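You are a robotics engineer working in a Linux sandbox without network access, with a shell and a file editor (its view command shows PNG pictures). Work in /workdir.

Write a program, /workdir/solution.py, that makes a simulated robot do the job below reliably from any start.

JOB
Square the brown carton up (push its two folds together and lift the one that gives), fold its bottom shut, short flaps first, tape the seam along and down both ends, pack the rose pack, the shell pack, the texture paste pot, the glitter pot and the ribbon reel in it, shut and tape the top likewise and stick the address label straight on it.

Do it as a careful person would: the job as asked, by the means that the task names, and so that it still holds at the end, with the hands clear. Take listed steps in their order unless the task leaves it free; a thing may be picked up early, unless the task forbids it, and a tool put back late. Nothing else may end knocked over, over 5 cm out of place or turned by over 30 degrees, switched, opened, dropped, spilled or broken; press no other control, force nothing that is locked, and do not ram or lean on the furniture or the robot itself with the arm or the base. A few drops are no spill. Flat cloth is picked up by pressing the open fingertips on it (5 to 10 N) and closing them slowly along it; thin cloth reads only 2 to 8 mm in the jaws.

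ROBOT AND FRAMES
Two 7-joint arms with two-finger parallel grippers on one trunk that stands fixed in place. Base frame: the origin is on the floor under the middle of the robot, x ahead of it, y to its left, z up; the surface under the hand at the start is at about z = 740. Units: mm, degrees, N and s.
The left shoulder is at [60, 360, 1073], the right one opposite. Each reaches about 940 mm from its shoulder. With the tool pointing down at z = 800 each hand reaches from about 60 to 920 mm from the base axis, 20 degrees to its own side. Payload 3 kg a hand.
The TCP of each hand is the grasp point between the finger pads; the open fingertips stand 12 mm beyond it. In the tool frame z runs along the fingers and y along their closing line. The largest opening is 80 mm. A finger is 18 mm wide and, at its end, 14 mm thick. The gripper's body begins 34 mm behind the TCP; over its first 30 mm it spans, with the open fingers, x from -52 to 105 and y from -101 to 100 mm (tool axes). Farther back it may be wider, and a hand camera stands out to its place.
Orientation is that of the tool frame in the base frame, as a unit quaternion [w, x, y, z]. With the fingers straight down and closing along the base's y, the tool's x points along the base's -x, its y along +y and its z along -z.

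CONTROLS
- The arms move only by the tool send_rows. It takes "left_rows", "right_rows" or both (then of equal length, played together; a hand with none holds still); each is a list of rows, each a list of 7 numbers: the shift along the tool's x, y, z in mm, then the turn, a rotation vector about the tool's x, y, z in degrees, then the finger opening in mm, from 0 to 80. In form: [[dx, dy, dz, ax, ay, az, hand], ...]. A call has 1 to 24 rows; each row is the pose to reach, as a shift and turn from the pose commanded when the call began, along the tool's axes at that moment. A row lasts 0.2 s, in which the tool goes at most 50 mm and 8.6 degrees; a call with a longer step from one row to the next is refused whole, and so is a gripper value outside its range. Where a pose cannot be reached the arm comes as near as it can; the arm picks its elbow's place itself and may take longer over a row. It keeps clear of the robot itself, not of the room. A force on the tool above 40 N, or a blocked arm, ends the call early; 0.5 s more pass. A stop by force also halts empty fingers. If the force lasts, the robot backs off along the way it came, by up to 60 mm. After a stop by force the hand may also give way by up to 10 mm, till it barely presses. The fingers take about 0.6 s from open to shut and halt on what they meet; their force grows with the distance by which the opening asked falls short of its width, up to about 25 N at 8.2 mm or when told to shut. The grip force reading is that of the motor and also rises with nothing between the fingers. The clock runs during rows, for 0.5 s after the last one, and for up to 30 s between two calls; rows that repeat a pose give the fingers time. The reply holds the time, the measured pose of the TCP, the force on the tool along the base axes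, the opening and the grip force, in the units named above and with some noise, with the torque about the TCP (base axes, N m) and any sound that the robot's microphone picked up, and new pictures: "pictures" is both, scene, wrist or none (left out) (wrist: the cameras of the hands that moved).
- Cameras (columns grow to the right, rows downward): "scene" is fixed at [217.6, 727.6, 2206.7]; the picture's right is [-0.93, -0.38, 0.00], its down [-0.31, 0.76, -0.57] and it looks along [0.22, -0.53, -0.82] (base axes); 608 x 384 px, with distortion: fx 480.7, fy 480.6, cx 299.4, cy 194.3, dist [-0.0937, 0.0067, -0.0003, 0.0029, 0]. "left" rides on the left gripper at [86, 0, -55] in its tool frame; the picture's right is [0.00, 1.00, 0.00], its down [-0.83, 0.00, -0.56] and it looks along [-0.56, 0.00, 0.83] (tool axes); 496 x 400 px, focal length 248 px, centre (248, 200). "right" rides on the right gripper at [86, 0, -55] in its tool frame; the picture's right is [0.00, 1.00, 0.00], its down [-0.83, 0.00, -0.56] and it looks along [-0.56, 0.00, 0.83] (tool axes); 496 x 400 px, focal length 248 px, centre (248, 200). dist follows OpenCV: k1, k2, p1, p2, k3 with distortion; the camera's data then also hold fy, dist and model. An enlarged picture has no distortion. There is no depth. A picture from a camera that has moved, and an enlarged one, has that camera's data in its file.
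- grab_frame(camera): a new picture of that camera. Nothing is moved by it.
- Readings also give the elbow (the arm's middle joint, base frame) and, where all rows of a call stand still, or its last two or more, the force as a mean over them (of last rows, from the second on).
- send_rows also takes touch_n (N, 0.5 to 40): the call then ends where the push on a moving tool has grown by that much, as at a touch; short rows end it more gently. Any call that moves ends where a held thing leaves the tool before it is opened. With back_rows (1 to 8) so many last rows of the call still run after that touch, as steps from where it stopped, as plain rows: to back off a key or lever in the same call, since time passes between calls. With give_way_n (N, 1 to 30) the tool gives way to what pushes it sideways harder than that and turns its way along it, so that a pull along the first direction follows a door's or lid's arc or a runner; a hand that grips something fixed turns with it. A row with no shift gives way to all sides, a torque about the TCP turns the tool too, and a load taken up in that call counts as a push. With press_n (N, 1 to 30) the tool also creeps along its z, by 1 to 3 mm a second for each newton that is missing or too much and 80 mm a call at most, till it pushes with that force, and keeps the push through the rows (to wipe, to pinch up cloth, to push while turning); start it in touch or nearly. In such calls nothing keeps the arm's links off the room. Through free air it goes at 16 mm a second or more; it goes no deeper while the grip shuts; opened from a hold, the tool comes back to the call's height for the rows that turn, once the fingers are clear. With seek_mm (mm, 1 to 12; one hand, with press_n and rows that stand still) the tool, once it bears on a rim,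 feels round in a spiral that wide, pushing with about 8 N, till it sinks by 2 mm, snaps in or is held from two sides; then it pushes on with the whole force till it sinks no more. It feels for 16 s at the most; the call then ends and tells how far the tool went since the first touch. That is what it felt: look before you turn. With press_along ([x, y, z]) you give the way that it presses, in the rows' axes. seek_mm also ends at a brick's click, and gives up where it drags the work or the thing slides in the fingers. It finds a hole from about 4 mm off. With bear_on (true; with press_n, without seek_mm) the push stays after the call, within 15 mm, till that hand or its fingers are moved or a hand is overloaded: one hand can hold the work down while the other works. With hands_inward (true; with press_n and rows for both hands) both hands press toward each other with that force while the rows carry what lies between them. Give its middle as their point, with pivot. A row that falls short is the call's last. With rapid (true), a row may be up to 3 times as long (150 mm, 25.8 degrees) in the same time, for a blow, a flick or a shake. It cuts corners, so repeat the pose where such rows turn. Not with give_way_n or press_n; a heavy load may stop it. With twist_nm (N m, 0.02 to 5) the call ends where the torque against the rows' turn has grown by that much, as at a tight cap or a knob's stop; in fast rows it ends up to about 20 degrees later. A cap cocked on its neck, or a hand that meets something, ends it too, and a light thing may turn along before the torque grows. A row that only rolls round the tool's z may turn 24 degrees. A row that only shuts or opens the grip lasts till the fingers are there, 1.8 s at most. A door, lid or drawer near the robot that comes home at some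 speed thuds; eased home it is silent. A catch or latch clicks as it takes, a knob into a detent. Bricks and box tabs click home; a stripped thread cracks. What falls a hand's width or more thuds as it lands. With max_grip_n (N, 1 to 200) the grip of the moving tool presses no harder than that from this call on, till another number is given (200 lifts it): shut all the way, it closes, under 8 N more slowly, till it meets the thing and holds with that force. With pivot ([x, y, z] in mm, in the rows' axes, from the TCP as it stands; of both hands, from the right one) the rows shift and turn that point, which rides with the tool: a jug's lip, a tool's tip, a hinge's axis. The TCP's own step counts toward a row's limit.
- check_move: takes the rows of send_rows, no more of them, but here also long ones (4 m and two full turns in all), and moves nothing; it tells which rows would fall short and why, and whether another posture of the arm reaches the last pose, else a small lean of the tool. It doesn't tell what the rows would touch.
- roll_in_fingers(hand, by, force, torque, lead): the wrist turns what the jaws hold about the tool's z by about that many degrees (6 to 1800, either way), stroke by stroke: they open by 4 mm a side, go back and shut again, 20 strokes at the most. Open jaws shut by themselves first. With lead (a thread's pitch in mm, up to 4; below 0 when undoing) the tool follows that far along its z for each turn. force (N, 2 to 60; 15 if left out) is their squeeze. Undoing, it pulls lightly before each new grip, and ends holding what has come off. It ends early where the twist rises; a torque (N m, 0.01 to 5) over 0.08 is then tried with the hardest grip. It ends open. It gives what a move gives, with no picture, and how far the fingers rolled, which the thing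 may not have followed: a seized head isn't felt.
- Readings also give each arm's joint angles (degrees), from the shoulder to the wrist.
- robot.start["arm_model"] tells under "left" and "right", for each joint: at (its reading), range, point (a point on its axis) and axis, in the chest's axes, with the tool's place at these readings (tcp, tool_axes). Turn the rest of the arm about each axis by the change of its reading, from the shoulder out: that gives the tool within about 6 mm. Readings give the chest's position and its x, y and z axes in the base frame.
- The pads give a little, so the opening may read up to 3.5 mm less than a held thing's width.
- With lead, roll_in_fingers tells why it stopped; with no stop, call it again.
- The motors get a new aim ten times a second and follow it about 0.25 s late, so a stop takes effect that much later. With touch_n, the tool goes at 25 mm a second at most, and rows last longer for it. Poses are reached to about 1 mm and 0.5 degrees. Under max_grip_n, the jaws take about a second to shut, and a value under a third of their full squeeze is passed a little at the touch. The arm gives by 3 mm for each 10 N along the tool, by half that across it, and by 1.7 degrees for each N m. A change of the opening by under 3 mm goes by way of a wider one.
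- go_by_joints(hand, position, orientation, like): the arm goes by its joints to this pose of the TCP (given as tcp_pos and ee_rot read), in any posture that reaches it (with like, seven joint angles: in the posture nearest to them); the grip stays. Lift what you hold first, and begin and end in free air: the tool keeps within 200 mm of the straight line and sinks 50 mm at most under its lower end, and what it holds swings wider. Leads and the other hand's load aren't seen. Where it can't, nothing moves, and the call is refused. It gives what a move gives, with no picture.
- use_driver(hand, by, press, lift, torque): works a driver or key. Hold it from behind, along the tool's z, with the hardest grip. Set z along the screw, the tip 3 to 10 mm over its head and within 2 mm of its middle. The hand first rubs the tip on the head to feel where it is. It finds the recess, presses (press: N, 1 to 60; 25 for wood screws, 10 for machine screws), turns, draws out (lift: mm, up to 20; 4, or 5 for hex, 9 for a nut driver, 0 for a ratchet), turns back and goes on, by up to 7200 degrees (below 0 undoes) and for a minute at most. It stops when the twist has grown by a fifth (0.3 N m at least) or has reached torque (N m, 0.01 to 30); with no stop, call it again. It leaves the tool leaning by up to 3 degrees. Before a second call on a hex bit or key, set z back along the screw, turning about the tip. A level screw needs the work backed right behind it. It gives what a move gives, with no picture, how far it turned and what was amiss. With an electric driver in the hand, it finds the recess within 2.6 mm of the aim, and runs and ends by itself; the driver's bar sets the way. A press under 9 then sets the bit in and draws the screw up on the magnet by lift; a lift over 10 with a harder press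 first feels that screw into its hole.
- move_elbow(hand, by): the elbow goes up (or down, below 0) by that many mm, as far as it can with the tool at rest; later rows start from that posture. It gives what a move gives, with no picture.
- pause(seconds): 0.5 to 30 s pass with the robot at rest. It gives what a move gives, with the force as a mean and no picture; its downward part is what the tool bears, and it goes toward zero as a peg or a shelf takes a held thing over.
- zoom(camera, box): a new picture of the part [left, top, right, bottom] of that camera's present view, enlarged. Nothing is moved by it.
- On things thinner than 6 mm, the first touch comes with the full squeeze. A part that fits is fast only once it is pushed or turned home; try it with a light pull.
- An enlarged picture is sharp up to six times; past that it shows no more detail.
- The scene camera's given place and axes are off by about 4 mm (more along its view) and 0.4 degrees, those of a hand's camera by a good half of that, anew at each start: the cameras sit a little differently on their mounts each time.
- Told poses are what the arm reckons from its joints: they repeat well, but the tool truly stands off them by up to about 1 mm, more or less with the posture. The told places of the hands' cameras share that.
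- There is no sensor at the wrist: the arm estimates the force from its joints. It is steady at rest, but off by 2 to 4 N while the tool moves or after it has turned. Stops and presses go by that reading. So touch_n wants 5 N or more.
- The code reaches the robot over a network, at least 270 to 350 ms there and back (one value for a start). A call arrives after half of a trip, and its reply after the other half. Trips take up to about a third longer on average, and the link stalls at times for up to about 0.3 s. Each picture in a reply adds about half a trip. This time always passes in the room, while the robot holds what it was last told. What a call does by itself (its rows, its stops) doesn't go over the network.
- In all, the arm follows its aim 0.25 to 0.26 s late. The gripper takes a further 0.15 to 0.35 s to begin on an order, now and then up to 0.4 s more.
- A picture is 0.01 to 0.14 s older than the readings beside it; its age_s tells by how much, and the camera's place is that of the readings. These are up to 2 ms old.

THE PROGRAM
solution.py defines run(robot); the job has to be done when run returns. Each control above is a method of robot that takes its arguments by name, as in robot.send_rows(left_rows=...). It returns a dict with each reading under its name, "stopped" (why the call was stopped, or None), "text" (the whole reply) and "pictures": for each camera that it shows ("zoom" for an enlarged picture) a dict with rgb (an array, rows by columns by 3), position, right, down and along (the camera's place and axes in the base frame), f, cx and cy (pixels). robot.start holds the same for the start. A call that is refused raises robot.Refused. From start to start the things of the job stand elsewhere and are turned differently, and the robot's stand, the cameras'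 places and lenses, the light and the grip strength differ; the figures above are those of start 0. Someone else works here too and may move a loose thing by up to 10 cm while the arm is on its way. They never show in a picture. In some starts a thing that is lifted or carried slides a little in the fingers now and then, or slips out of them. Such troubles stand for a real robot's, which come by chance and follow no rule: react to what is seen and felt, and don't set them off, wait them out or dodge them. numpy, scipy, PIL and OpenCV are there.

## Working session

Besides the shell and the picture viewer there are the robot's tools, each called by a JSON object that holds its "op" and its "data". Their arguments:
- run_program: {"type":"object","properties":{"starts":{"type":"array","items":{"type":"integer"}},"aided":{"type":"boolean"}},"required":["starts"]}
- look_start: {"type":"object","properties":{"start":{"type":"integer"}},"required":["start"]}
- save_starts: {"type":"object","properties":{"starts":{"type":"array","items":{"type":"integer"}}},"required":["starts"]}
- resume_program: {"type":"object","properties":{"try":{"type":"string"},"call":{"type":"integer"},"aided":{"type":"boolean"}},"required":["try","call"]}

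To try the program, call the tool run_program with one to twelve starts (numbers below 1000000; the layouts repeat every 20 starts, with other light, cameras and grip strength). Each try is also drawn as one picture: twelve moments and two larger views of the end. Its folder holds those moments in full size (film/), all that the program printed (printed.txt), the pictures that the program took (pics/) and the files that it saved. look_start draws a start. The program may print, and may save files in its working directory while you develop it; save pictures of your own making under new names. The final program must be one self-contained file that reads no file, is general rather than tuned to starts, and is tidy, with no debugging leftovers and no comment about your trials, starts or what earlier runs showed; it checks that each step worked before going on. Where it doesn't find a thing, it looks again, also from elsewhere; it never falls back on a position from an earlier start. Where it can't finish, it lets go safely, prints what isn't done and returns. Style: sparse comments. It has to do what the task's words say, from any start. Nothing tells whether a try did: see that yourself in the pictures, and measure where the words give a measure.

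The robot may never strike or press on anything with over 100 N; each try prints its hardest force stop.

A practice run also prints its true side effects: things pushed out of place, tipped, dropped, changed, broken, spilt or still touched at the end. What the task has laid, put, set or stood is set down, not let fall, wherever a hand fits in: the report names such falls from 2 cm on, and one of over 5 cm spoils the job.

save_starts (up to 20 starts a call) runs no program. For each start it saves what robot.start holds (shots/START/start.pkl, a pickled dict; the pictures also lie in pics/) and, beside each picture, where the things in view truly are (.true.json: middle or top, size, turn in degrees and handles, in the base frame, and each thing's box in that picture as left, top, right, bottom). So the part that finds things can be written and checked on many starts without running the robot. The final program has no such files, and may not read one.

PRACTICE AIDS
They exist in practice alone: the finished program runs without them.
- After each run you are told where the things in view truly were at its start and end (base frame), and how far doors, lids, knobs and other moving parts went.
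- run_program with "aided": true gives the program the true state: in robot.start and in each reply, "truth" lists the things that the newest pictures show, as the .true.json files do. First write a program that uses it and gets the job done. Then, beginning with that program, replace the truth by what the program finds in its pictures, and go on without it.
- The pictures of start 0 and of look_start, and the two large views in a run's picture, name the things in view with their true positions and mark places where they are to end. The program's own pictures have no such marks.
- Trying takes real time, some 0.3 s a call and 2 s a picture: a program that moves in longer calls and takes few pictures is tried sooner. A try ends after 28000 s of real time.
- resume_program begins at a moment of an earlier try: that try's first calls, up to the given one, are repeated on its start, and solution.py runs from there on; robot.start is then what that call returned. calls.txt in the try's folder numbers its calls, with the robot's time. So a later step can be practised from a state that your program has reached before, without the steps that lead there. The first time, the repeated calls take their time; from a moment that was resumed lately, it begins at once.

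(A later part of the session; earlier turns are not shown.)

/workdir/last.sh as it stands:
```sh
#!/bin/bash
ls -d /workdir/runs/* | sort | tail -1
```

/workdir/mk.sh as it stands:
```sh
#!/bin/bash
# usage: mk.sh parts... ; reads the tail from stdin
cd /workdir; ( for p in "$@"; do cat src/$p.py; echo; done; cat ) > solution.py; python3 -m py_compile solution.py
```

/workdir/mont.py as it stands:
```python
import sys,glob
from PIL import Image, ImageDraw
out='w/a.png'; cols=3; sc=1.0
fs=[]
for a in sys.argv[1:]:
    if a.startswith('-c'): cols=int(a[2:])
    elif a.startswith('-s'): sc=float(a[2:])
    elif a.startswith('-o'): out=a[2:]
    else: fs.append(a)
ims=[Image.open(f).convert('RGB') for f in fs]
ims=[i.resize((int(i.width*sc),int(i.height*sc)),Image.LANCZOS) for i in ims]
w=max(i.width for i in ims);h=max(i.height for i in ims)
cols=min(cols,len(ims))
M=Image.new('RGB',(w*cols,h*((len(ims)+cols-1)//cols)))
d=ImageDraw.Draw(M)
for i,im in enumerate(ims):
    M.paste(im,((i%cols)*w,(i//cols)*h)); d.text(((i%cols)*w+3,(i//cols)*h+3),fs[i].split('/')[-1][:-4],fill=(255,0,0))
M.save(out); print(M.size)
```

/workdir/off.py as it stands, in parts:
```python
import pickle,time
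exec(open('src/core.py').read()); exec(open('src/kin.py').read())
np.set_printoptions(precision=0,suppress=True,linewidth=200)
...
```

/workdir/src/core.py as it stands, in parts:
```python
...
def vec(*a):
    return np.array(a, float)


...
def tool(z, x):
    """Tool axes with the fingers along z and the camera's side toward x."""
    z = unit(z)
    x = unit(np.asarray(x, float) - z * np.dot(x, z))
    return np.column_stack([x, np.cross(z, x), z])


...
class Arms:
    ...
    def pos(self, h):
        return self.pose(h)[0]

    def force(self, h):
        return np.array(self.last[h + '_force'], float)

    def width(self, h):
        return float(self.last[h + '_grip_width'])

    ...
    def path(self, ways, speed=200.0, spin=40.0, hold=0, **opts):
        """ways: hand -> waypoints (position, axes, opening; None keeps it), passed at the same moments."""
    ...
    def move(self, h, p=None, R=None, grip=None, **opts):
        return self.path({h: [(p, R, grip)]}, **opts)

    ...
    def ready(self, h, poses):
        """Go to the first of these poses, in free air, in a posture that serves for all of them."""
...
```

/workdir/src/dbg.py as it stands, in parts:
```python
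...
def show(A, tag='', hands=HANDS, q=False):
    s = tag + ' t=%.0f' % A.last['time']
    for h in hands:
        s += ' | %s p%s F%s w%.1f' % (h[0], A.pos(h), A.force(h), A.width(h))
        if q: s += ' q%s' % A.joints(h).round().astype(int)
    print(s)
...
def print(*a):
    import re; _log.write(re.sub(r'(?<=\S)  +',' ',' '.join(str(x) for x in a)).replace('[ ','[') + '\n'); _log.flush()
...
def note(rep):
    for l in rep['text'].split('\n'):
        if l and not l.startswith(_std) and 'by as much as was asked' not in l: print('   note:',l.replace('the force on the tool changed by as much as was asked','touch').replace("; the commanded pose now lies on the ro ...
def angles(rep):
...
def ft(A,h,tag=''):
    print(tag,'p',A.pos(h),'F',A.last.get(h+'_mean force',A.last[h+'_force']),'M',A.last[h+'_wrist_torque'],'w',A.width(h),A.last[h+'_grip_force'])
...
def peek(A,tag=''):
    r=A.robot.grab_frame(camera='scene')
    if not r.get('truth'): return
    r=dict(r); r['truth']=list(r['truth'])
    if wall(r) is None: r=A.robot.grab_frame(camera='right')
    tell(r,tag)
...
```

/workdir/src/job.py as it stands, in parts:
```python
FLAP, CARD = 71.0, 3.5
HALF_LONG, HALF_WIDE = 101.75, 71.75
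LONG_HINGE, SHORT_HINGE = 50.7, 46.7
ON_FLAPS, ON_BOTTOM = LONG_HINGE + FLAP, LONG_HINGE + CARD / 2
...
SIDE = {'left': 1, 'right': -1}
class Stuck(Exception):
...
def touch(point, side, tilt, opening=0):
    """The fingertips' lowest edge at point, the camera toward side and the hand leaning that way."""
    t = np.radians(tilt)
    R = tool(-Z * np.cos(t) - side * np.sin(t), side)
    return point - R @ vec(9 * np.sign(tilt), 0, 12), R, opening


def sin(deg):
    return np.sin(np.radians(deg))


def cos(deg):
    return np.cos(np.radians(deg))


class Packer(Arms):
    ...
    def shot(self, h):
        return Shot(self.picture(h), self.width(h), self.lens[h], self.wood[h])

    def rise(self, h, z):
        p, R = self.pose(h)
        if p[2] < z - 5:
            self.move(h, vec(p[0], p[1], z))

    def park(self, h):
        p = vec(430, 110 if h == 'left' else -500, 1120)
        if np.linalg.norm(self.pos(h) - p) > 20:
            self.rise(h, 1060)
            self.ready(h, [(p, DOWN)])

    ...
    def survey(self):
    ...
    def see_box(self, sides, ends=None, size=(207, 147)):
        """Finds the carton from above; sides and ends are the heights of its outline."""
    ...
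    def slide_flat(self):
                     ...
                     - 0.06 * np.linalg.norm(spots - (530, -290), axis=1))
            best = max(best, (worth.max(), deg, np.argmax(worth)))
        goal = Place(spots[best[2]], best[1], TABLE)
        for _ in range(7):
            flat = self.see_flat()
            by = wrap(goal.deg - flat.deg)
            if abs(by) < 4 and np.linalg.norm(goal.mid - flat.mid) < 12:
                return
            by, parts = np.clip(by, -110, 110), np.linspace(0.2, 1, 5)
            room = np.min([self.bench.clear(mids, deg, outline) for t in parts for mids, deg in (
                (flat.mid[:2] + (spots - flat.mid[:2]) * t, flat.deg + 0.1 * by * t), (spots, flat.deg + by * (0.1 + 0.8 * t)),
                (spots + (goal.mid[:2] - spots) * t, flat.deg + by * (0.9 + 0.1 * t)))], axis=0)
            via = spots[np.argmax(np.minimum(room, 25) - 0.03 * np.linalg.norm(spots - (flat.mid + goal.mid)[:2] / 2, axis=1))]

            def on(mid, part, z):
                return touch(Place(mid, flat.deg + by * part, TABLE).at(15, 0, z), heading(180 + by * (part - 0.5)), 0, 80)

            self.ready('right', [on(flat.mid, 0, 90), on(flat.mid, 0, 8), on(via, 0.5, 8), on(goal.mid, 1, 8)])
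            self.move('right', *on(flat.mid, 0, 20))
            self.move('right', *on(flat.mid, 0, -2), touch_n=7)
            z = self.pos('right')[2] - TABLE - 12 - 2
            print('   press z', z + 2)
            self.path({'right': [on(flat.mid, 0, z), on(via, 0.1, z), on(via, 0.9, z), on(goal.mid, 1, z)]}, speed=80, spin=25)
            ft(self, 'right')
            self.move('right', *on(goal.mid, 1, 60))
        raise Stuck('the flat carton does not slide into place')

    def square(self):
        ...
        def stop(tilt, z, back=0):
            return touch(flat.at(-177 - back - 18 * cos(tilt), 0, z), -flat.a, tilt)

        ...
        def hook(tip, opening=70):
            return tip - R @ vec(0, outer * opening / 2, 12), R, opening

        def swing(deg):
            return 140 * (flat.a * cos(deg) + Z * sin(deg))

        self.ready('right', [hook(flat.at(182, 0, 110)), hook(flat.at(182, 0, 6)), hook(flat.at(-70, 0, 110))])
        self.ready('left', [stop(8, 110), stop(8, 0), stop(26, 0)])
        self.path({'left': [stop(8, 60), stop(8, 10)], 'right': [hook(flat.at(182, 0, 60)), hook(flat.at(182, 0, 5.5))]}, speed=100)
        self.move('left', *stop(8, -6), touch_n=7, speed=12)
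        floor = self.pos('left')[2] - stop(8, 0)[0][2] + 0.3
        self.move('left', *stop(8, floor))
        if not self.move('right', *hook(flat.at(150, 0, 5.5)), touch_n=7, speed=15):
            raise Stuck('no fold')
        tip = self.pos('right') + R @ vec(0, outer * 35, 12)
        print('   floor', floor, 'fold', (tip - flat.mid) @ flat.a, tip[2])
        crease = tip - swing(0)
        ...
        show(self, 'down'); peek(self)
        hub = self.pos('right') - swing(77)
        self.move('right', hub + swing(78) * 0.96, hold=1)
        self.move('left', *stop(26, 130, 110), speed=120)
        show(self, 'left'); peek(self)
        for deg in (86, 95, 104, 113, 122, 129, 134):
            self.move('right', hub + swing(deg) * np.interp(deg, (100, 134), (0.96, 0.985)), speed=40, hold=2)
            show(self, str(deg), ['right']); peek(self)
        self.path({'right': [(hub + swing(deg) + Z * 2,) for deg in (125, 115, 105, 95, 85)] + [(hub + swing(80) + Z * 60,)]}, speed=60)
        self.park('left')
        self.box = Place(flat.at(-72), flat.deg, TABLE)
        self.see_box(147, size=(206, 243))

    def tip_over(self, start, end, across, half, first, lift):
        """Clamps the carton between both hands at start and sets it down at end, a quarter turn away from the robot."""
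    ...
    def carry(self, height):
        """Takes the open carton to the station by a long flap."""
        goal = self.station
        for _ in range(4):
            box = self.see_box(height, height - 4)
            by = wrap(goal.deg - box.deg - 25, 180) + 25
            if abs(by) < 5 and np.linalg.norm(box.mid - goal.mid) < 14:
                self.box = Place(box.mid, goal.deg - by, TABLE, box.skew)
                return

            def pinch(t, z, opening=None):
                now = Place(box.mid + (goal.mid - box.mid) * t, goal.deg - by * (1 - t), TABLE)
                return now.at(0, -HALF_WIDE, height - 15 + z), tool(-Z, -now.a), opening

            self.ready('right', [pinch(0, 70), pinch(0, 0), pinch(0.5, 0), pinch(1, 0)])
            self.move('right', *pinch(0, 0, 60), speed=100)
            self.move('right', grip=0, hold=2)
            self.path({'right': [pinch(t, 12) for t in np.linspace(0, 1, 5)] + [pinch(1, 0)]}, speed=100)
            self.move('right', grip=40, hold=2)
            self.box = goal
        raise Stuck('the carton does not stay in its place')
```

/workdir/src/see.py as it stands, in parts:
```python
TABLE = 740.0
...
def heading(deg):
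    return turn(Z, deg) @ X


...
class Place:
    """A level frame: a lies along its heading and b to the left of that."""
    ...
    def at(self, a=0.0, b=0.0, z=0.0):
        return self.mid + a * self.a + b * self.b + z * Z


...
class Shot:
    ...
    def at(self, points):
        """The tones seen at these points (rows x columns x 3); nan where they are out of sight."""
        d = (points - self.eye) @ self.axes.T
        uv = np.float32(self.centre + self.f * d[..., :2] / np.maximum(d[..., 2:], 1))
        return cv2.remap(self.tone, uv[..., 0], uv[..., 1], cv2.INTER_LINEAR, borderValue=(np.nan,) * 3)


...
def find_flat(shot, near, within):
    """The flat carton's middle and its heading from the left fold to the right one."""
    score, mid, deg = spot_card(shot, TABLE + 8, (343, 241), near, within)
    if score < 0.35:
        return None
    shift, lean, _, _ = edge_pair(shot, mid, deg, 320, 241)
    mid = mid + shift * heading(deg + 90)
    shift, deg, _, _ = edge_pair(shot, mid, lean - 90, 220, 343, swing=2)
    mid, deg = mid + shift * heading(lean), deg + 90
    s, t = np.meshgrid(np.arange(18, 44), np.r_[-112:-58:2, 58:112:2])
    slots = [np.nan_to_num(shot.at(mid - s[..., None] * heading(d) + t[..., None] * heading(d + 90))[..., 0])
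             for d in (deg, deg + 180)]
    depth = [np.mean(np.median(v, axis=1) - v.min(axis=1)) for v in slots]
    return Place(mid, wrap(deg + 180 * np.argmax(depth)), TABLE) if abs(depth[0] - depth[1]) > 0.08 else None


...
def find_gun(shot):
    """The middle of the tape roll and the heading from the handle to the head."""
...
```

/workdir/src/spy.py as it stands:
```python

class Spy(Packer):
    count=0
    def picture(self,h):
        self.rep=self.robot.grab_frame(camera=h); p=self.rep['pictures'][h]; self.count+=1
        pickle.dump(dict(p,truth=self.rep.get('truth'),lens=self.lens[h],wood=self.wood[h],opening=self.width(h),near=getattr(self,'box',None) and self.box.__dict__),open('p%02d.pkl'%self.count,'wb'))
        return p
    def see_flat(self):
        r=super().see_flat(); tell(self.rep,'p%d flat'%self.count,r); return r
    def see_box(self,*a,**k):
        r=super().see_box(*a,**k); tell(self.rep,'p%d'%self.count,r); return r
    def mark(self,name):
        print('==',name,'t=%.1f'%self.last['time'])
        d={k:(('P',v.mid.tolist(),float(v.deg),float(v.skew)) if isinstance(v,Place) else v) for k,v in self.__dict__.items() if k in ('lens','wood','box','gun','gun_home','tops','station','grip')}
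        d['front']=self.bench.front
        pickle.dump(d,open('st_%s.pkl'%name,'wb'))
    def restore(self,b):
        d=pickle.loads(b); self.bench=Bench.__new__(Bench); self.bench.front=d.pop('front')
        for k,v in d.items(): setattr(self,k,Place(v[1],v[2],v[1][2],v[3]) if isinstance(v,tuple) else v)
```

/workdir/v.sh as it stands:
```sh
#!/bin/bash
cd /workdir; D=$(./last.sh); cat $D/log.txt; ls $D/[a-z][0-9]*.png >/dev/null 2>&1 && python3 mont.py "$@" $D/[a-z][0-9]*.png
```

```bash
cd /workdir; python3 - <<'E'
s=open('src/job.py').read()
i=s.index("        self.path({'left': [stop(8, 60)"); j=s.index("        self.path({'right': [(hub + swing(deg) + Z * 2")
s=s[:i]+'''        self.path({'left': [stop(8, 60), stop(8, 10)], 'right': [hook(flat.at(182, 0, 60)), hook(flat.at(182, 0, 7.5))]}, speed=100)
        self.move('left', *stop(8, -6), touch_n=7, speed=12)
        floor = self.pos('left')[2] - stop(8, 0)[0][2] + 0.3
        self.move('left', *stop(8, floor))
        if not self.move('right', *hook(flat.at(145, 0, 7.5)), touch_n=7, speed=15):
            raise Stuck('the fingers missed the folds')
        crease = self.pos('right') + R @ vec(0, outer * 35, 12) - swing(0)
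        self.move('right', *hook(crease + swing(0) - 16 * flat.a), speed=20, hold=2)
        crease += flat.a * (self.force('right') @ flat.a / 1.3 - 16)
        print('   floor', floor, 'fold', (crease - flat.mid) @ flat.a + 140, crease[2])
        for deg, newtons in ((0, 26), (4, 27), (12, 24), (25, 15), (45, 7), (62, 5), (77, 4)):
            self.path({'right': [hook(crease + swing(deg) - newtons / 1.3 * flat.a, np.interp(deg, (12, 62), (70, 40)))],
                       'left': [stop(np.interp(deg, (12, 70), (8, 26)), floor)]}, speed=30, hold=1)
            show(self, str(deg), ['right']); peek(self)
        self.move('right', self.aim['right'][0] - swing(77) / 7, touch_n=12, speed=12)
        hub = self.pos('right') - swing(77)
        self.move('right', hub + swing(78) * 0.96, hold=1)
        self.move('left', *stop(26, 130, 110), speed=120)
        for deg in (86, 95, 104, 113, 122, 129, 134):
            self.move('right', hub + swing(deg) * np.interp(deg, (100, 134), (0.96, 0.975)), speed=40)
        show(self, str(deg), ['right']); peek(self)
'''+s[j:]
s=s.replace("[pinch(t, 12) for","[pinch(t, 30) for").replace("            print('   press z', z + 2)\n","").replace("            ft(self, 'right')\n","")
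s=s.replace("by, parts = np.clip(by, -110, 110)","by, parts = np.clip(by + 3 * np.sign(by), -110, 110)")
s+='''
    def fold(self, level):
        """Folds the upper flaps of the carton, whose middle is at level, and leaves the left hand pressing them shut."""
        rim = level + ON_FLAPS
        for end in (1, -1):
            box = self.box
            hinge = heading(box.deg + 90 + box.skew)
            inward = -end * np.cross(hinge, Z)

            def edge(deg, z):
                return touch(box.at(end * HALF_LONG, 0, level + SHORT_HINGE + FLAP * cos(deg) + 1.75 * sin(deg) + z)
                             - 35 * hinge + inward * (FLAP * sin(deg) - 5), -hinge, 0)

            self.grip['right'] = 0
            self.ready('right', [edge(0, 45), edge(90, 0)])
            self.move('right', *edge(0, 8), hold=2)
            self.move('right', *edge(0, -3.5), speed=25, hold=1)
            ft(self, 'right', 'edge')
            self.path({'right': [edge(deg, z) for deg, z in ((8, -3.5), (16, -3.5), (30, -2), (45, -1.5), (60, -1), (75, -1), (90, -1), (100, -1))]}, speed=50, hold=1)
            self.path({'right': [edge(80, 3), edge(60, 3), edge(45, 3), edge(45, 70)]}, speed=150)
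            self.see_box(rim, level + SHORT_HINGE) if end < 0 else None
        box = self.box

        def pin(z):
            return touch(box.at(0, 36, level + SHORT_HINGE + 1.75 + z), box.b, 0, 80)

        def push(h, deg, gap=0):
            side = SIDE[h] * box.b
            up, out = Z * cos(deg) - side * sin(deg), Z * sin(deg) + side * cos(deg)
            R = tool(-Z - side, side)
            point = box.at(z=level + LONG_HINGE) + side * HALF_WIDE + up * (55 - deg / 9)
            return point + out * (1.75 + gap + 9 * abs(R[:, 0] @ out)) - 12 * R[:, 2], R, 0

        self.ready('right', [(push('right', 0, 60)[0] + 130 * Z, push('right', 0)[1]), push('right', 0), push('right', 90)])
        self.move('right', *push('right', 0, 50))
        self.ready('left', [pin(130), pin(0), push('left', 0, 30), push('left', 85), self.press(level, -72, 0, 0, 40)])
        self.move('left', *pin(50))
        self.move('left', *pin(-10), speed=60, hold=1)
        ft(self, 'left', 'pin'); peek(self)
        self.path({'right': [push('right', 0, 8)] + [push('right', deg) for deg in range(0, 90, 12)]}, speed=50, hold=1)
        ft(self, 'right', 'push'); peek(self)
        self.path({'left': [pin(90), (pin(90)[0] + 110 * box.b, push('left', 0)[1], 0), push('left', 0, 40), push('left', 0, 8)]})
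        self.path({'left': [push('left', deg) for deg in range(0, 90, 11)]}, speed=50, hold=1)
        self.path({'left': [push('left', 60, 3), push('left', 40, 5), self.press(level, -30, 40, 75, 70, 80), self.press(level, -72, 12, 65, 40, 80)]}, speed=120)
        self.path({'left': [self.press(level, -72, 6, 30, 40, 80), self.press(level, -72, 0, -7, 40)]}, speed=50, hold=1)
        ft(self, 'left', 'held')
        self.move('right', *push('right', 80, 120))
        self.see_box(level + ON_BOTTOM)

    def press(self, level, a, b, z, bearing, opening=60):
        """The left hand on the shut flaps, leaning toward the robot (bearing 0) or the left (90)."""
        return touch(self.box.at(a, b, level + ON_BOTTOM + z), heading(self.box.deg + 180 - bearing), 40, opening)

    def take_gun(self):
        for _ in range(6):
            gun = self.gun
            self.rise('right', 1060)
            self.grip['right'] = 80
            self.ready('right', [self.handle(gun, 270), self.handle(gun, 0)])
            self.move('right', *self.handle(gun, 150))
            self.gun = find_gun(self.shot('right'))
            if np.linalg.norm(self.gun.mid - gun.mid) > 15:
                continue
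            self.move('right', *self.handle(self.gun, 55), 60)
            self.move('right', *self.handle(self.gun, 0), touch_n=12)
            self.move('right', grip=0, hold=2)
            self.move('right', *self.handle(self.gun, 300), speed=120)
            if self.width('right') > 18:
                return
        raise Stuck('the tape gun could not be taken up')

    @staticmethod
    def handle(gun, z):
        return gun.at(-75, -27, 29 + z), tool(-Z, -gun.a)

    def put_gun(self):
        self.ready('right', [self.handle(self.gun, 300), self.handle(self.gun, 0)])
        self.move('right', *self.handle(self.gun, 25), speed=150)
        self.move('right', *self.handle(self.gun, -5), touch_n=7)
        self.move('right', grip=60, hold=2)
        self.move('right', *self.handle(self.gun, 250))

    def tape(self, level):
        """Rolls the tape up the far end, along the seam and down the near end, and cuts it."""
        self.take_gun()
        box = self.box

        def roller(a, z, lean, b=0):
            head, back = box.a * sin(lean) - Z * cos(lean), box.a * cos(lean) + Z * sin(lean)
            return box.at(a, b, level + z) - 179.5 * head + 32.5 * back, tool(box.b, -head), 0

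        def roll(*ways, speed=50, **opts):
            self.path({'right': [roller(*w) for w in ways]}, speed=speed, spin=20, hold=2, **opts)
            print('    roll', np.array(ways[-1]), self.force('right'), self.last['text'].count('rip,') + self.last['text'].count(' rip\\n'))
            return self.force('right')

        self.ready('right', [roller(135, 110, 0, -220), roller(135, 0, 0), roller(0, 62, 35), roller(-115, -10, 58)])
        roll((135, 110, 0), (130, 0, 0), speed=120)
        idle = roll((123, 0, 0))
        wall = 111.0
        for _ in range(4):
            lack = 5 - (roll((wall, 0, 0)) - idle) @ box.a
            if abs(lack) < 1.5:
                break
            wall -= np.clip(lack, -4, 4)
        roll((wall, 48, 0))
        idle = roll((wall + 7, 58, 8), (110, 78, 22), (96, 78, 30))
        self.move('right', *roller(96, 50, 30), touch_n=7, speed=15)
        top = self.pos('right')[2] - roller(96, 0, 30)[0][2] - 2.5
        for a, lean in ((96, 30), (55, 30), (5, 35), (-45, 40), (-98, 45)):
            top += np.clip(0.3 * ((roll((a, top, lean)) - idle)[2] - 8), -2.5, 6)
            if a == 55:
                self.path({'left': [self.press(level, *w) for w in ((-72, 0, 20, 40), (-50, 55, 20, 65), (0, 58, 20, 90))]}, speed=100)
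                self.move('left', *self.press(level, 0, 58, -10, 90), speed=40, hold=1)
        roll((-105, top + 4, 48), (-113, top, 55), (-108.5, top - 4.5, 55))
        idle = roll((-113, top, 55), (-119, top - 5, 58), (-121, top - 18, 58))
        wall = -111.0
        for z in top - np.arange(18, 70, 10):
            wall += np.clip(0.6 * (6 + (roll((wall - 7, z + 5, 58), (wall - 7, z, 58), (wall, z, 58)) - idle) @ box.a), -3, 3)
        for lean in (48, 43, 39, 35):
            roll((wall - 2, z, lean))
            if 'snap' in self.last['text']:
                break
        roll((-145, z + 5, 42), (-145, 130, 30), speed=100)
        self.move('left', *self.press(level, 0, 100, 130, 90))
        self.park('left')
        roll((0, 140, 20, -200), speed=200)
        self.put_gun()

    def turn_over(self):
        box, goal = self.see_box(ON_FLAPS + ON_BOTTOM), self.station
        goal = Place(goal.mid, box.deg, TABLE)
        self.tip_over(box.at(-15, 0, ON_FLAPS), goal.at(0, 0, 118.5), box.b, 73.5, -45, 185)
        self.box = Place(goal.at(-33), box.deg, TABLE)
        box = self.see_box(207, size=(170, 147))
        self.tip_over(box.at(9, 0, 103.5), goal.at(0, 0, ON_BOTTOM + 24), box.b, 73.5, -60, 145)
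        self.box = goal
        self.see_box(ON_BOTTOM + ON_FLAPS, ON_BOTTOM + ON_FLAPS - 4)
'''
open('src/job.py','w').write(s)
s=open('src/see.py').read()
s=s.replace("220, 343, swing=2","220, 340.5, slack=1.5, swing=2")
open('src/see.py','w').write(s)
s=open('src/dbg.py').read()
s=s.replace("and 'by as much as was asked' not in l:","and 'by as much as was asked' not in l and l.replace(', rip','')!='heard: rip':")
open('src/dbg.py','w').write(s)
s=open('src/core.py').read()
s=s.replace("np.array(self.last[h + '_force'], float)","np.array(self.last.get(h + '_mean force', self.last[h + '_force']), float)")
open('src/core.py','w').write(s)
E
cat >> src/spy.py <<'E'
STEPS=[('slide','slide_flat'),('square','square'),('stand','stand_up'),('fold1','fold',ON_FLAPS),('tape1','tape',ON_FLAPS),('flip','turn_over')]
def steps(A,a,b):
    n=[s[0] for s in STEPS]
    for name,f,*k in STEPS[n.index(a):n.index(b)+1]: getattr(A,f)(*k); A.mark(name)
E
./mk.sh core kin see dbg job spy <<'E'
def run(robot):
    A=Spy(robot); A.survey(); print(A.lens,A.bench.front,A.station.mid); steps(A,'slide','flip')
E
```

```text
(no output)
```

{"op": "run_program", "data": {"starts": [0], "aided": true}}

```text
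start 0: the program crashed; ended at 232 s after 118 calls; force stops 1, the hardest at 40 N; side effects: ck carton back bottom is still touched; ck carton front bottom is still touched; ck gun is still touched; picture: runs/035_start0/film.png
truly, at the start (base frame, mm): brown carton middle [626.0, -282.0, 742.0], turned -112.0 degrees; rose pack middle [578.0, 126.0, 761.0], turned -101.0 degrees; brown carton inside top [585.0, -265.0, 813.0], turned -112.0 degrees; shell pack middle [556.0, 9.0, 759.0], turned -101.0 degrees; texture paste pot middle [670.0, 129.0, 766.0], turned -101.0 degrees; glitter pot middle [655.0, 51.0, 765.0], turned -101.0 degrees; ribbon reel middle [640.0, -28.0, 759.0], turned -101.0 degrees; address label middle [756.0, 55.0, 815.0], turned -91.0 degrees; order board middle [611.0, 59.0, 743.0], turned -101.0 degrees; brown carton back bottom flap middle [494.0, -379.0, 751.0], turned to 0.0 degrees (shut 90.0, open 0.0); brown carton back wall middle [574.0, -412.0, 751.0], turned to 178.0 degrees (shut 90.0, open 0.0); brown carton front bottom flap middle [546.0, -250.0, 742.0], turned to 0.0 degrees (shut 90.0, open 0.0); brown carton left bottom flap middle [561.0, -223.0, 748.0], turned to 0.0 degrees (shut 90.0, open 0.0); brown carton back top flap middle [654.0, -444.0, 751.0], turned to 0.0 degrees (shut 90.0, open 0.0); brown carton left wall middle [637.0, -254.0, 748.0], turned to 2.0 degrees (shut 90.0, open 0.0); label feeder middle [794.0, 54.0, 777.0], turned -91.0 degrees
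truly, at the end (base frame, mm): rose pack middle [578.0, 126.0, 761.0], turned -101.0 degrees; brown carton inside top [541.0, -260.0, 906.0], turned -9.0 degrees; shell pack middle [556.0, 9.0, 759.0], turned -101.0 degrees; texture paste pot middle [670.0, 129.0, 766.0], turned -101.0 degrees; glitter pot middle [655.0, 51.0, 765.0], turned -101.0 degrees; ribbon reel middle [640.0, -28.0, 759.0], turned -101.0 degrees; address label middle [756.0, 55.0, 815.0], turned -91.0 degrees; brown carton left bottom flap middle [478.0, -251.0, 908.0], turned to 89.7 degrees (shut 90.0, open 0.0); brown carton front bottom flap middle [535.0, -296.0, 912.0], turned to 90.0 degrees (shut 90.0, open 0.0); brown carton back bottom flap middle [552.0, -225.0, 912.0], turned to 90.0 degrees (shut 90.0, open 0.0); teal tape gun middle [771.0, -633.0, 1069.0], turned 17.0 degrees; brown carton left wall middle [443.0, -244.0, 861.0], turned to 87.8 degrees (shut 90.0, open 0.0); brown carton back wall middle [558.0, -190.0, 861.0], turned to 92.2 degrees (shut 90.0, open 0.0); brown carton right bottom flap middle [609.0, -270.0, 908.0], turned to 89.7 degrees (shut 90.0, open 0.0); brown carton left top flap middle [443.0, -244.0, 779.0], turned to 0.0 degrees (shut 90.0, open 0.0); brown carton front top flap middle [529.0, -330.0, 775.0], turned to 2.1 degrees (shut 90.0, open 0.0)
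truly, parts that move: brown carton back bottom flap turns from 90 (shut) to 0 (open) degrees: 0 at the start, -1.5 to 90 on the way, 90 at the end; brown carton back wall turns from 90 (shut) to 0 (open) degrees: 178 at the start, 45.2 to 178 on the way, 92.2 at the end; brown carton front bottom flap turns from 90 (shut) to 0 (open) degrees: 0 at the start, -1.7 to 90 on the way, 90 at the end; brown carton left bottom flap turns from 90 (shut) to 0 (open) degrees: 0 at the start, 0 to 96.3 on the way, 89.7 at the end; brown carton back top flap turns from 90 (shut) to 0 (open) degrees: 0 at the start, -0.1 to 2.9 on the way, 0.3 at the end; brown carton left wall turns from 90 (shut) to 0 (open) degrees: 2 at the start, 2 to 134.8 on the way, 87.8 at the end; brown carton left top flap turns from 90 (shut) to 0 (open) degrees: 0 at the start, 0 to 0 on the way, 0 at the end; brown carton front top flap turns from 90 (shut) to 0 (open) degrees: 0 at the start, 0 to 2.7 on the way, 2.1 at the end
Traceback (most recent call last):
  File "solution.py", line 972, in run
    A=Spy(robot); A.survey(); print(A.lens,A.bench.front,A.station.mid); steps(A,'slide','flip')
                                                                         ~~~~~^^^^^^^^^^^^^^^^^^
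  File "solution.py", line 969, in steps
    for name,f,*k in STEPS[n.index(a):n.index(b)+1]: getattr(A,f)(*k); A.mark(name)
                                                     ~~~~~~~~~~~~^^^^
  File "solution.py", line 904, in tape
    self.ready('right', [roller(135, 110, 0, -220), roller(135, 0, 0), roller(0, 62, 35), roller(-115, -10, 58)])
    ~~~~~~~~~~^^^^^^^^^^^^^^^^^^^^^^^^^^^^^^^^^^^^^^^^^^^^^^^^^^^^^^^^^^^^^^^^^^^^^^^^^^^^^^^^^^^^^^^^^^^^^^^^^^^
  File "solution.py", line 129, in ready
    self.jump(h, *poses[0][:2], like=q)
    ~~~~~~~~~^^^^^^^^^^^^^^^^^^^^^^^^^^
  File "solution.py", line 116, in jump
    self.last = self.robot.go_by_joints(hand=h, position=[float(a) for a in p], orientation=quat(R), **extra)
                ~~~~~~~~~~~~~~~~~~~~~~~^^^^^^^^^^^^^^^^^^^^^^^^^^^^^^^^^^^^^^^^^^^^^^^^^^^^^^^^^^^^^^^^^^^^^^
Refused: it found no way there; nothing moved
```

```bash
cd /workdir; ./v.sh
```

```text
{'left': array([-1. , -3.2, 0.8]), 'right': array([1.8, -0.6, -0.2])} 445.0 [557. -264. 740.]
     p4 flat true [600. -347. 746.] az -112 up 0.00 th 2 ERR [-2.1 -4.3] -0.1 skew 0.0
     p5 flat true [533. -363. 746.] az -97 up 0.00 th 2 ERR [-1.7 -4.7] -0.6 skew 0.0
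     p6 flat true [527. -363. 746.] az -88 up -0.00 th 2 ERR [0. -4.] -0.6 skew 0.0
== slide t=36.4
   floor 0.36422526646065306 fold 156.6940756664099 747.8853196125727
0 t=55 | r p[529.3 -483.2 769.5] F[0.4 -25.5 1.3] w75.1
      true [528. -349. 747.] az -89 up 0.00 th 3 
4 t=56 | r p[529.2 -482.4 779. ] F[-0.6 -24.2 2.9] w75.1
      true [528. -348. 752.] az -89 up 0.00 th 7 
12 t=59 | r p[529.3 -479.5 798.5] F[0.3 -19.9 3.3] w74.0
      true [528. -346. 762.] az -89 up 0.00 th 15 
25 t=61 | r p[528.7 -475.8 827.9] F[0. -10.2 4.7] w63.8
      true [528. -344. 778.] az -90 up 0.00 th 29 
45 t=64 | r p[528.2 -457. 864.8] F[1.3 -4.1 2.6] w50.5
      true [527. -333. 798.] az -89 up -0.00 th 49 
62 t=67 | r p[527.5 -428.9 887.4] F[0.9 -1.9 1.3] w40.0
      true [526. -317. 811.] az -89 up -0.00 th 67 
77 t=70 | r p[527. -396.2 900.2] F[0.7 -5. 0.9] w40.5
      true [526. -303. 814.] az -89 up 0.00 th 80 
134 t=86 | r p[524.5 -268. 861.5] F[0.5 1.7 3.8] w39.4
      true [525. -234. 793.] az -89 up 0.00 th 135 
     box score 1.07 edges 1.01 1.46 size 201 243
     p7 true [525. -282. 813.] az -89 up -0.00 th 83 ERR [-0.3 -8.7] -0.3 skew 0.5
== square t=98.9
clamp t=112 | l p[505.8 -166.1 835.9] F[3. 11.6 3.4] w49.9 | r p[507.6 -403.9 836.6] F[4.4 -5.5 2.7] w50.1
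turned t=118 | l p[564.1 -170. 889.5] F[5.4 9.1 0.2] w49.9 | r p[564.2 -407.5 890.6] F[0.1 -9.5 4.1] w49.6
     box score 1.37 edges 1.69 1.35 size 206 146
     p8 true [540. -289. 861.] az -89 up 1.00 th 89 ERR [-0.5 -1.9] 0.3 skew -1.0
     box score 1.08 edges 1.46 1.59 size 204 145
     p9 true [567. -264. 861.] az -2 up 1.00 th 81 ERR [-1.1 -1.6] -0.1 skew -9.0
== stand t=146.9
edge p [666.4 -304.9 990.9] F [-3.5, -0.8, 5.5] M [0.32, -0.53, 0.12] w 0.0 19.6
edge p [452.5 -295.8 991. ] F [-4.4, -1.4, 3.3] M [0.55, -0.58, 0.05] w 0.0 19.2
   note: stopped in row 13 (right hand): the force on the tool passed its limit at 40 N (the readings are from after the stop); the commanded pose is now the measured one
     box score 1.08 edges 1.50 1.22 size 205 150
     p10 true [567. -263. 861.] az -11 up 1.00 th 88 lb=42 rb=52 ERR [-0.8 -1.5] 0.4 skew -3.0
   TIGHT left 3 [573. -229.6 1052.2]
pin p [573.9 -229.5 915. ] F [1.5, 0.2, 7.4] M [-0.21, -0.14, 0.15] w 79.5 0.1
      true [546. -257. 861.] az -11 up 1.00 th 87 lb=96 rb=101 
push p [560.2 -297. 936.8] F [0.0, 2.6, 6.6] M [0.36, -0.37, -0.1] w 0.0 17.5
      true [546. -258. 861.] az -11 up 1.00 th 87 lb=96 rb=102 fb=78 ft=2 
held p [496.9 -249.9 927.8] F [3.6, 0.7, 11.2] M [-0.3, -0.13, -0.08] w 59.5 0.1
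     box score 0.74 edges 0.95 0.09 size 209 145
     p11 true [543. -260. 861.] az -9 up 1.00 th 88 B ERR [-4.3 -0.7] 0.4 skew -2.5
== fold1 t=214.9
   TIGHT right -17 [670.2 -504.6 1151.2]
```

```bash
cd /workdir && ls && wc -l src/*.py && cat mk.sh v.sh st.sh && cat src/core.py src/kin.py
```

```text
__pycache__
last.sh
lay.py
mk.sh
mont.py
off.py
offv.py
pics
runs
shots
solution.py
src
st.sh
start0
sv
tools.py
v.sh
w
  129 src/core.py
  122 src/dbg.py
  367 src/job.py
   61 src/kin.py
  262 src/see.py
   23 src/spy.py
  964 total
#!/bin/bash
# usage: mk.sh parts... ; reads the tail from stdin
cd /workdir; ( for p in "$@"; do cat src/$p.py; echo; done; cat ) > solution.py; python3 -m py_compile solution.py
#!/bin/bash
cd /workdir; D=$(./last.sh); cat $D/log.txt; ls $D/[a-z][0-9]*.png >/dev/null 2>&1 && python3 mont.py "$@" $D/[a-z][0-9]*.png
#!/bin/bash
# usage: st.sh run mark ; prints STATE=... and tells the call number
python3 - $1 $2 <<'P'
import sys,re
d='runs/'+sys.argv[1]; print('STATE=%r'%open(d+'/st_%s.pkl'%sys.argv[2],'rb').read())
t=float(re.search(r'== %s t=([\d.]+)'%sys.argv[2],open(d+'/log.txt').read()).group(1))
print('call',[l.split()[0] for l in open(d+'/calls.txt') if l[0].isdigit() and float(l.split()[1])<=t+.35][-1],file=sys.stderr)
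P
import numpy as np
import cv2
from scipy.ndimage import gaussian_filter1d
from scipy.spatial.transform import Rotation as Rot

X, Y, Z = np.eye(3)
HANDS = ('left', 'right')


def vec(*a):
    return np.array(a, float)


def unit(v):
    v = np.asarray(v, float)
    return v / np.linalg.norm(v)


def turn(axis, deg):
    return Rot.from_rotvec(unit(axis) * np.radians(deg)).as_matrix()


def rotvec(R):
    return np.degrees(Rot.from_matrix(R).as_rotvec())


def tool(z, x):
    """Tool axes with the fingers along z and the camera's side toward x."""
    z = unit(z)
    x = unit(np.asarray(x, float) - z * np.dot(x, z))
    return np.column_stack([x, np.cross(z, x), z])


def quat(R):
    q = Rot.from_matrix(R).as_quat()
    return [float(q[3]), float(q[0]), float(q[1]), float(q[2])]


DOWN = tool(-Z, -X)


class Arms:
    def __init__(self, robot):
        self.robot = robot
        self.last = robot.start
        self.aim = {h: self.pose(h) for h in HANDS}
        self.chain = {h: Chain(first_reply(robot), h) for h in HANDS}
        self.grip = {h: 80.0 if self.width(h) > 78 else self.width(h) for h in HANDS}

    def pose(self, h):
        w, x, y, z = self.last[h + '_ee_rot']
        return np.array(self.last[h + '_tcp_pos'], float), Rot.from_quat([x, y, z, w]).as_matrix()

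    def pos(self, h):
        return self.pose(h)[0]

    def force(self, h):
        return np.array(self.last.get(h + '_mean force', self.last[h + '_force']), float)

    def width(self, h):
        return float(self.last[h + '_grip_width'])

    def joints(self, h):
        return np.array(self.last[h + '_joint angles'], float)

    def play(self, tracks, **opts):
        """tracks: hand -> list of (position, axes, opening), one for each row."""
        n = len(next(iter(tracks.values())))
        for a in range(0, n, 24):
            args = {}
            for h, track in tracks.items():
                p0, R0 = self.aim[h]
                args[h + '_rows'] = [[*map(float, R0.T @ (p - p0)), *map(float, rotvec(R0.T @ R)), float(g)]
                                     for p, R, g in track[a:a + 24]]
            self.last = self.robot.send_rows(**args, **opts)
            for h, track in tracks.items():
                p, R, g = track[a:a + 24][-1]
                self.aim[h], self.grip[h] = (p, R), g
            why = self.last['stopped'] or ('out of reach' in self.last['text'] and 'out of reach')
            if why or 'press_n' in opts:
                for h in tracks:
                    self.aim[h] = self.pose(h)
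            note(self.last)
            if why:
                return why
        return None

    def path(self, ways, speed=200.0, spin=40.0, hold=0, **opts):
        """ways: hand -> waypoints (position, axes, opening; None keeps it), passed at the same moments."""
        now = {h: (*self.aim[h], self.grip[h]) for h in ways}
        tracks = {h: [] for h in ways}
        for k in range(len(next(iter(ways.values())))):
            nxt = {}
            for h, way in ways.items():
                w = tuple(way[k]) + (None,) * (3 - len(way[k]))
                nxt[h] = tuple(a if b is None else np.asarray(b, float) for a, b in zip(now[h], w))
            n = 1
            for h in ways:
                n = max(n, int(np.ceil(np.linalg.norm(nxt[h][0] - now[h][0]) / (0.2 * speed) - 1e-6)),
                        int(np.ceil(np.linalg.norm(rotvec(now[h][1].T @ nxt[h][1])) / (0.2 * spin) - 1e-6)))
            for h in ways:
                (p0, R0, _), (p1, R1, g) = now[h], nxt[h]
                r = Rot.from_matrix(R0.T @ R1).as_rotvec()
                tracks[h] += [(p0 + (p1 - p0) * i / n, R0 @ Rot.from_rotvec(r * i / n).as_matrix(), float(g))
                              for i in range(1, n + 1)]
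            now = nxt
        for h in ways:
            tracks[h] += [tracks[h][-1]] * hold
        return self.play(tracks, **opts)

    def move(self, h, p=None, R=None, grip=None, **opts):
        return self.path({h: [(p, R, grip)]}, **opts)

    def jump(self, h, p, R, like=None):
        extra = {} if like is None else {'like': [float(a) for a in like]}
        self.last = self.robot.go_by_joints(hand=h, position=[float(a) for a in p], orientation=quat(R), **extra)
        self.aim[h] = self.pose(h)
        return self.last['stopped']

    def ready(self, h, poses):
        """Go to the first of these poses, in free air, in a posture that serves for all of them."""
        q, best, _ = self.chain[h].follow(poses)
        _, spare, _ = self.chain[h].follow([self.pose(h)] + list(poses), self.joints(h)[None])
        self.aim[h] = self.pose(h)
        if best < 5: print('   TIGHT', h, round(best), poses[0][0])
        if spare >= min(best - 2, 10) and spare > 0:
            self.move(h, *poses[0][:2], speed=240)
        else:
            self.jump(h, *poses[0][:2], like=q)


class Chain:
    """Kinematics of one arm in the base frame, for many postures at once."""

    def __init__(self, start, hand):
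        m = start['arm_model'][hand]
        C, c = np.array(start['chest axes'], float).T, np.array(start['chest position'], float)
        self.at = np.array(m['at'], float)
        self.lo, self.hi = np.array(m['range'], float).T
        self.points = np.array(m['point'], float) @ C.T + c
        self.axes = np.array([unit(C @ np.array(a)) for a in m['axis']])
        self.skews = np.array([np.cross(np.eye(3), a) for a in self.axes])
        self.tcp = C @ np.array(m['tcp'], float) + c
        self.R = Rot.from_matrix(C @ np.array(m['tool_axes'], float).T).as_matrix()
        self.seeds = np.array([[15 - s, 25, s, 115, w, 55, r]
                               for s in (-50, 0, 50) for w in (-80, 0, 80) for r in (-150, -45, 60)], float)

    def forward(self, q):
        a = np.radians(q - self.at)[:, :, None, None]
        turns = np.eye(3) + np.sin(a) * self.skews + (1 - np.cos(a)) * (self.skews @ self.skews)
        R, t = np.tile(np.eye(3), (len(q), 1, 1)), 0.0
        points, axes = np.zeros((2, len(q), 7, 3))
        for i in range(7):
            points[:, i], axes[:, i] = R @ self.points[i] + t, R @ self.axes[i]
            R = R @ turns[:, i]
            t = points[:, i] - R @ self.points[i]
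        return R @ self.tcp + t, R @ self.R, points, axes

    def inverse(self, p, R, q, rounds):
        """The postures reached from q, and how many degrees each has to spare (below 0: not reached)."""
        mid, half = (self.lo + self.hi) / 2, (self.hi - self.lo) / 2
        for k in range(rounds + 1):
            p1, R1, points, axes = self.forward(q)
            err = np.c_[(p - p1) / 300, Rot.from_matrix(R @ R1.transpose(0, 2, 1)).as_rotvec()]
            size = np.linalg.norm(err, axis=1)
            if k == rounds:
                break
            Jt = np.concatenate([np.cross(axes, p1[:, None] - points) / 300, axes], axis=2)
            J = Jt.transpose(0, 2, 1)
            Ji = Jt @ np.linalg.inv(J @ Jt + 2e-3 * np.eye(6))
            dq = Ji @ (err * np.minimum(1, 0.6 / (size[:, None] + 1e-9)))[..., None]
            if k < rounds - 3:
                strain = ((q - mid) / half) ** 5 + q * vec(0, 0, 0.002, 0, 0, 0, 0)
                dq -= 0.4 * (np.eye(7) - Ji @ J) @ strain[..., None]
            q = np.clip(q + np.degrees(np.clip(dq[..., 0], -0.6, 0.6)), self.lo, self.hi)
        spare = np.minimum(np.minimum(q - self.lo, self.hi - q).min(axis=1), (q[:, 3] - 28) / 2)
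        return q, np.where(size < 0.006, spare, -1 - 100 * size)

    def follow(self, poses, seeds=None):
        """The best first posture for passing through poses, and the least it has to spare on the way."""
        first, spare = self.inverse(*poses[0][:2], self.seeds if seeds is None else seeds, 25)
        q = first
        for (p0, R0, *_), (p1, R1, *_) in zip(poses, poses[1:]):
            r = Rot.from_matrix(R0.T @ R1).as_rotvec()
            n = int(max(np.linalg.norm(p1 - p0) / 80, np.linalg.norm(r) / 0.3)) + 1
            for i in range(1, n + 1):
                q, s = self.inverse(p0 + (p1 - p0) * i / n, R0 @ Rot.from_rotvec(r * i / n).as_matrix(), q, 7)
                spare = np.minimum(spare, s)
        k = np.argmax(np.minimum(spare, 25) - 0.05 * np.abs(first[:, 2]))
        return first[k], spare[k], q[k]
```

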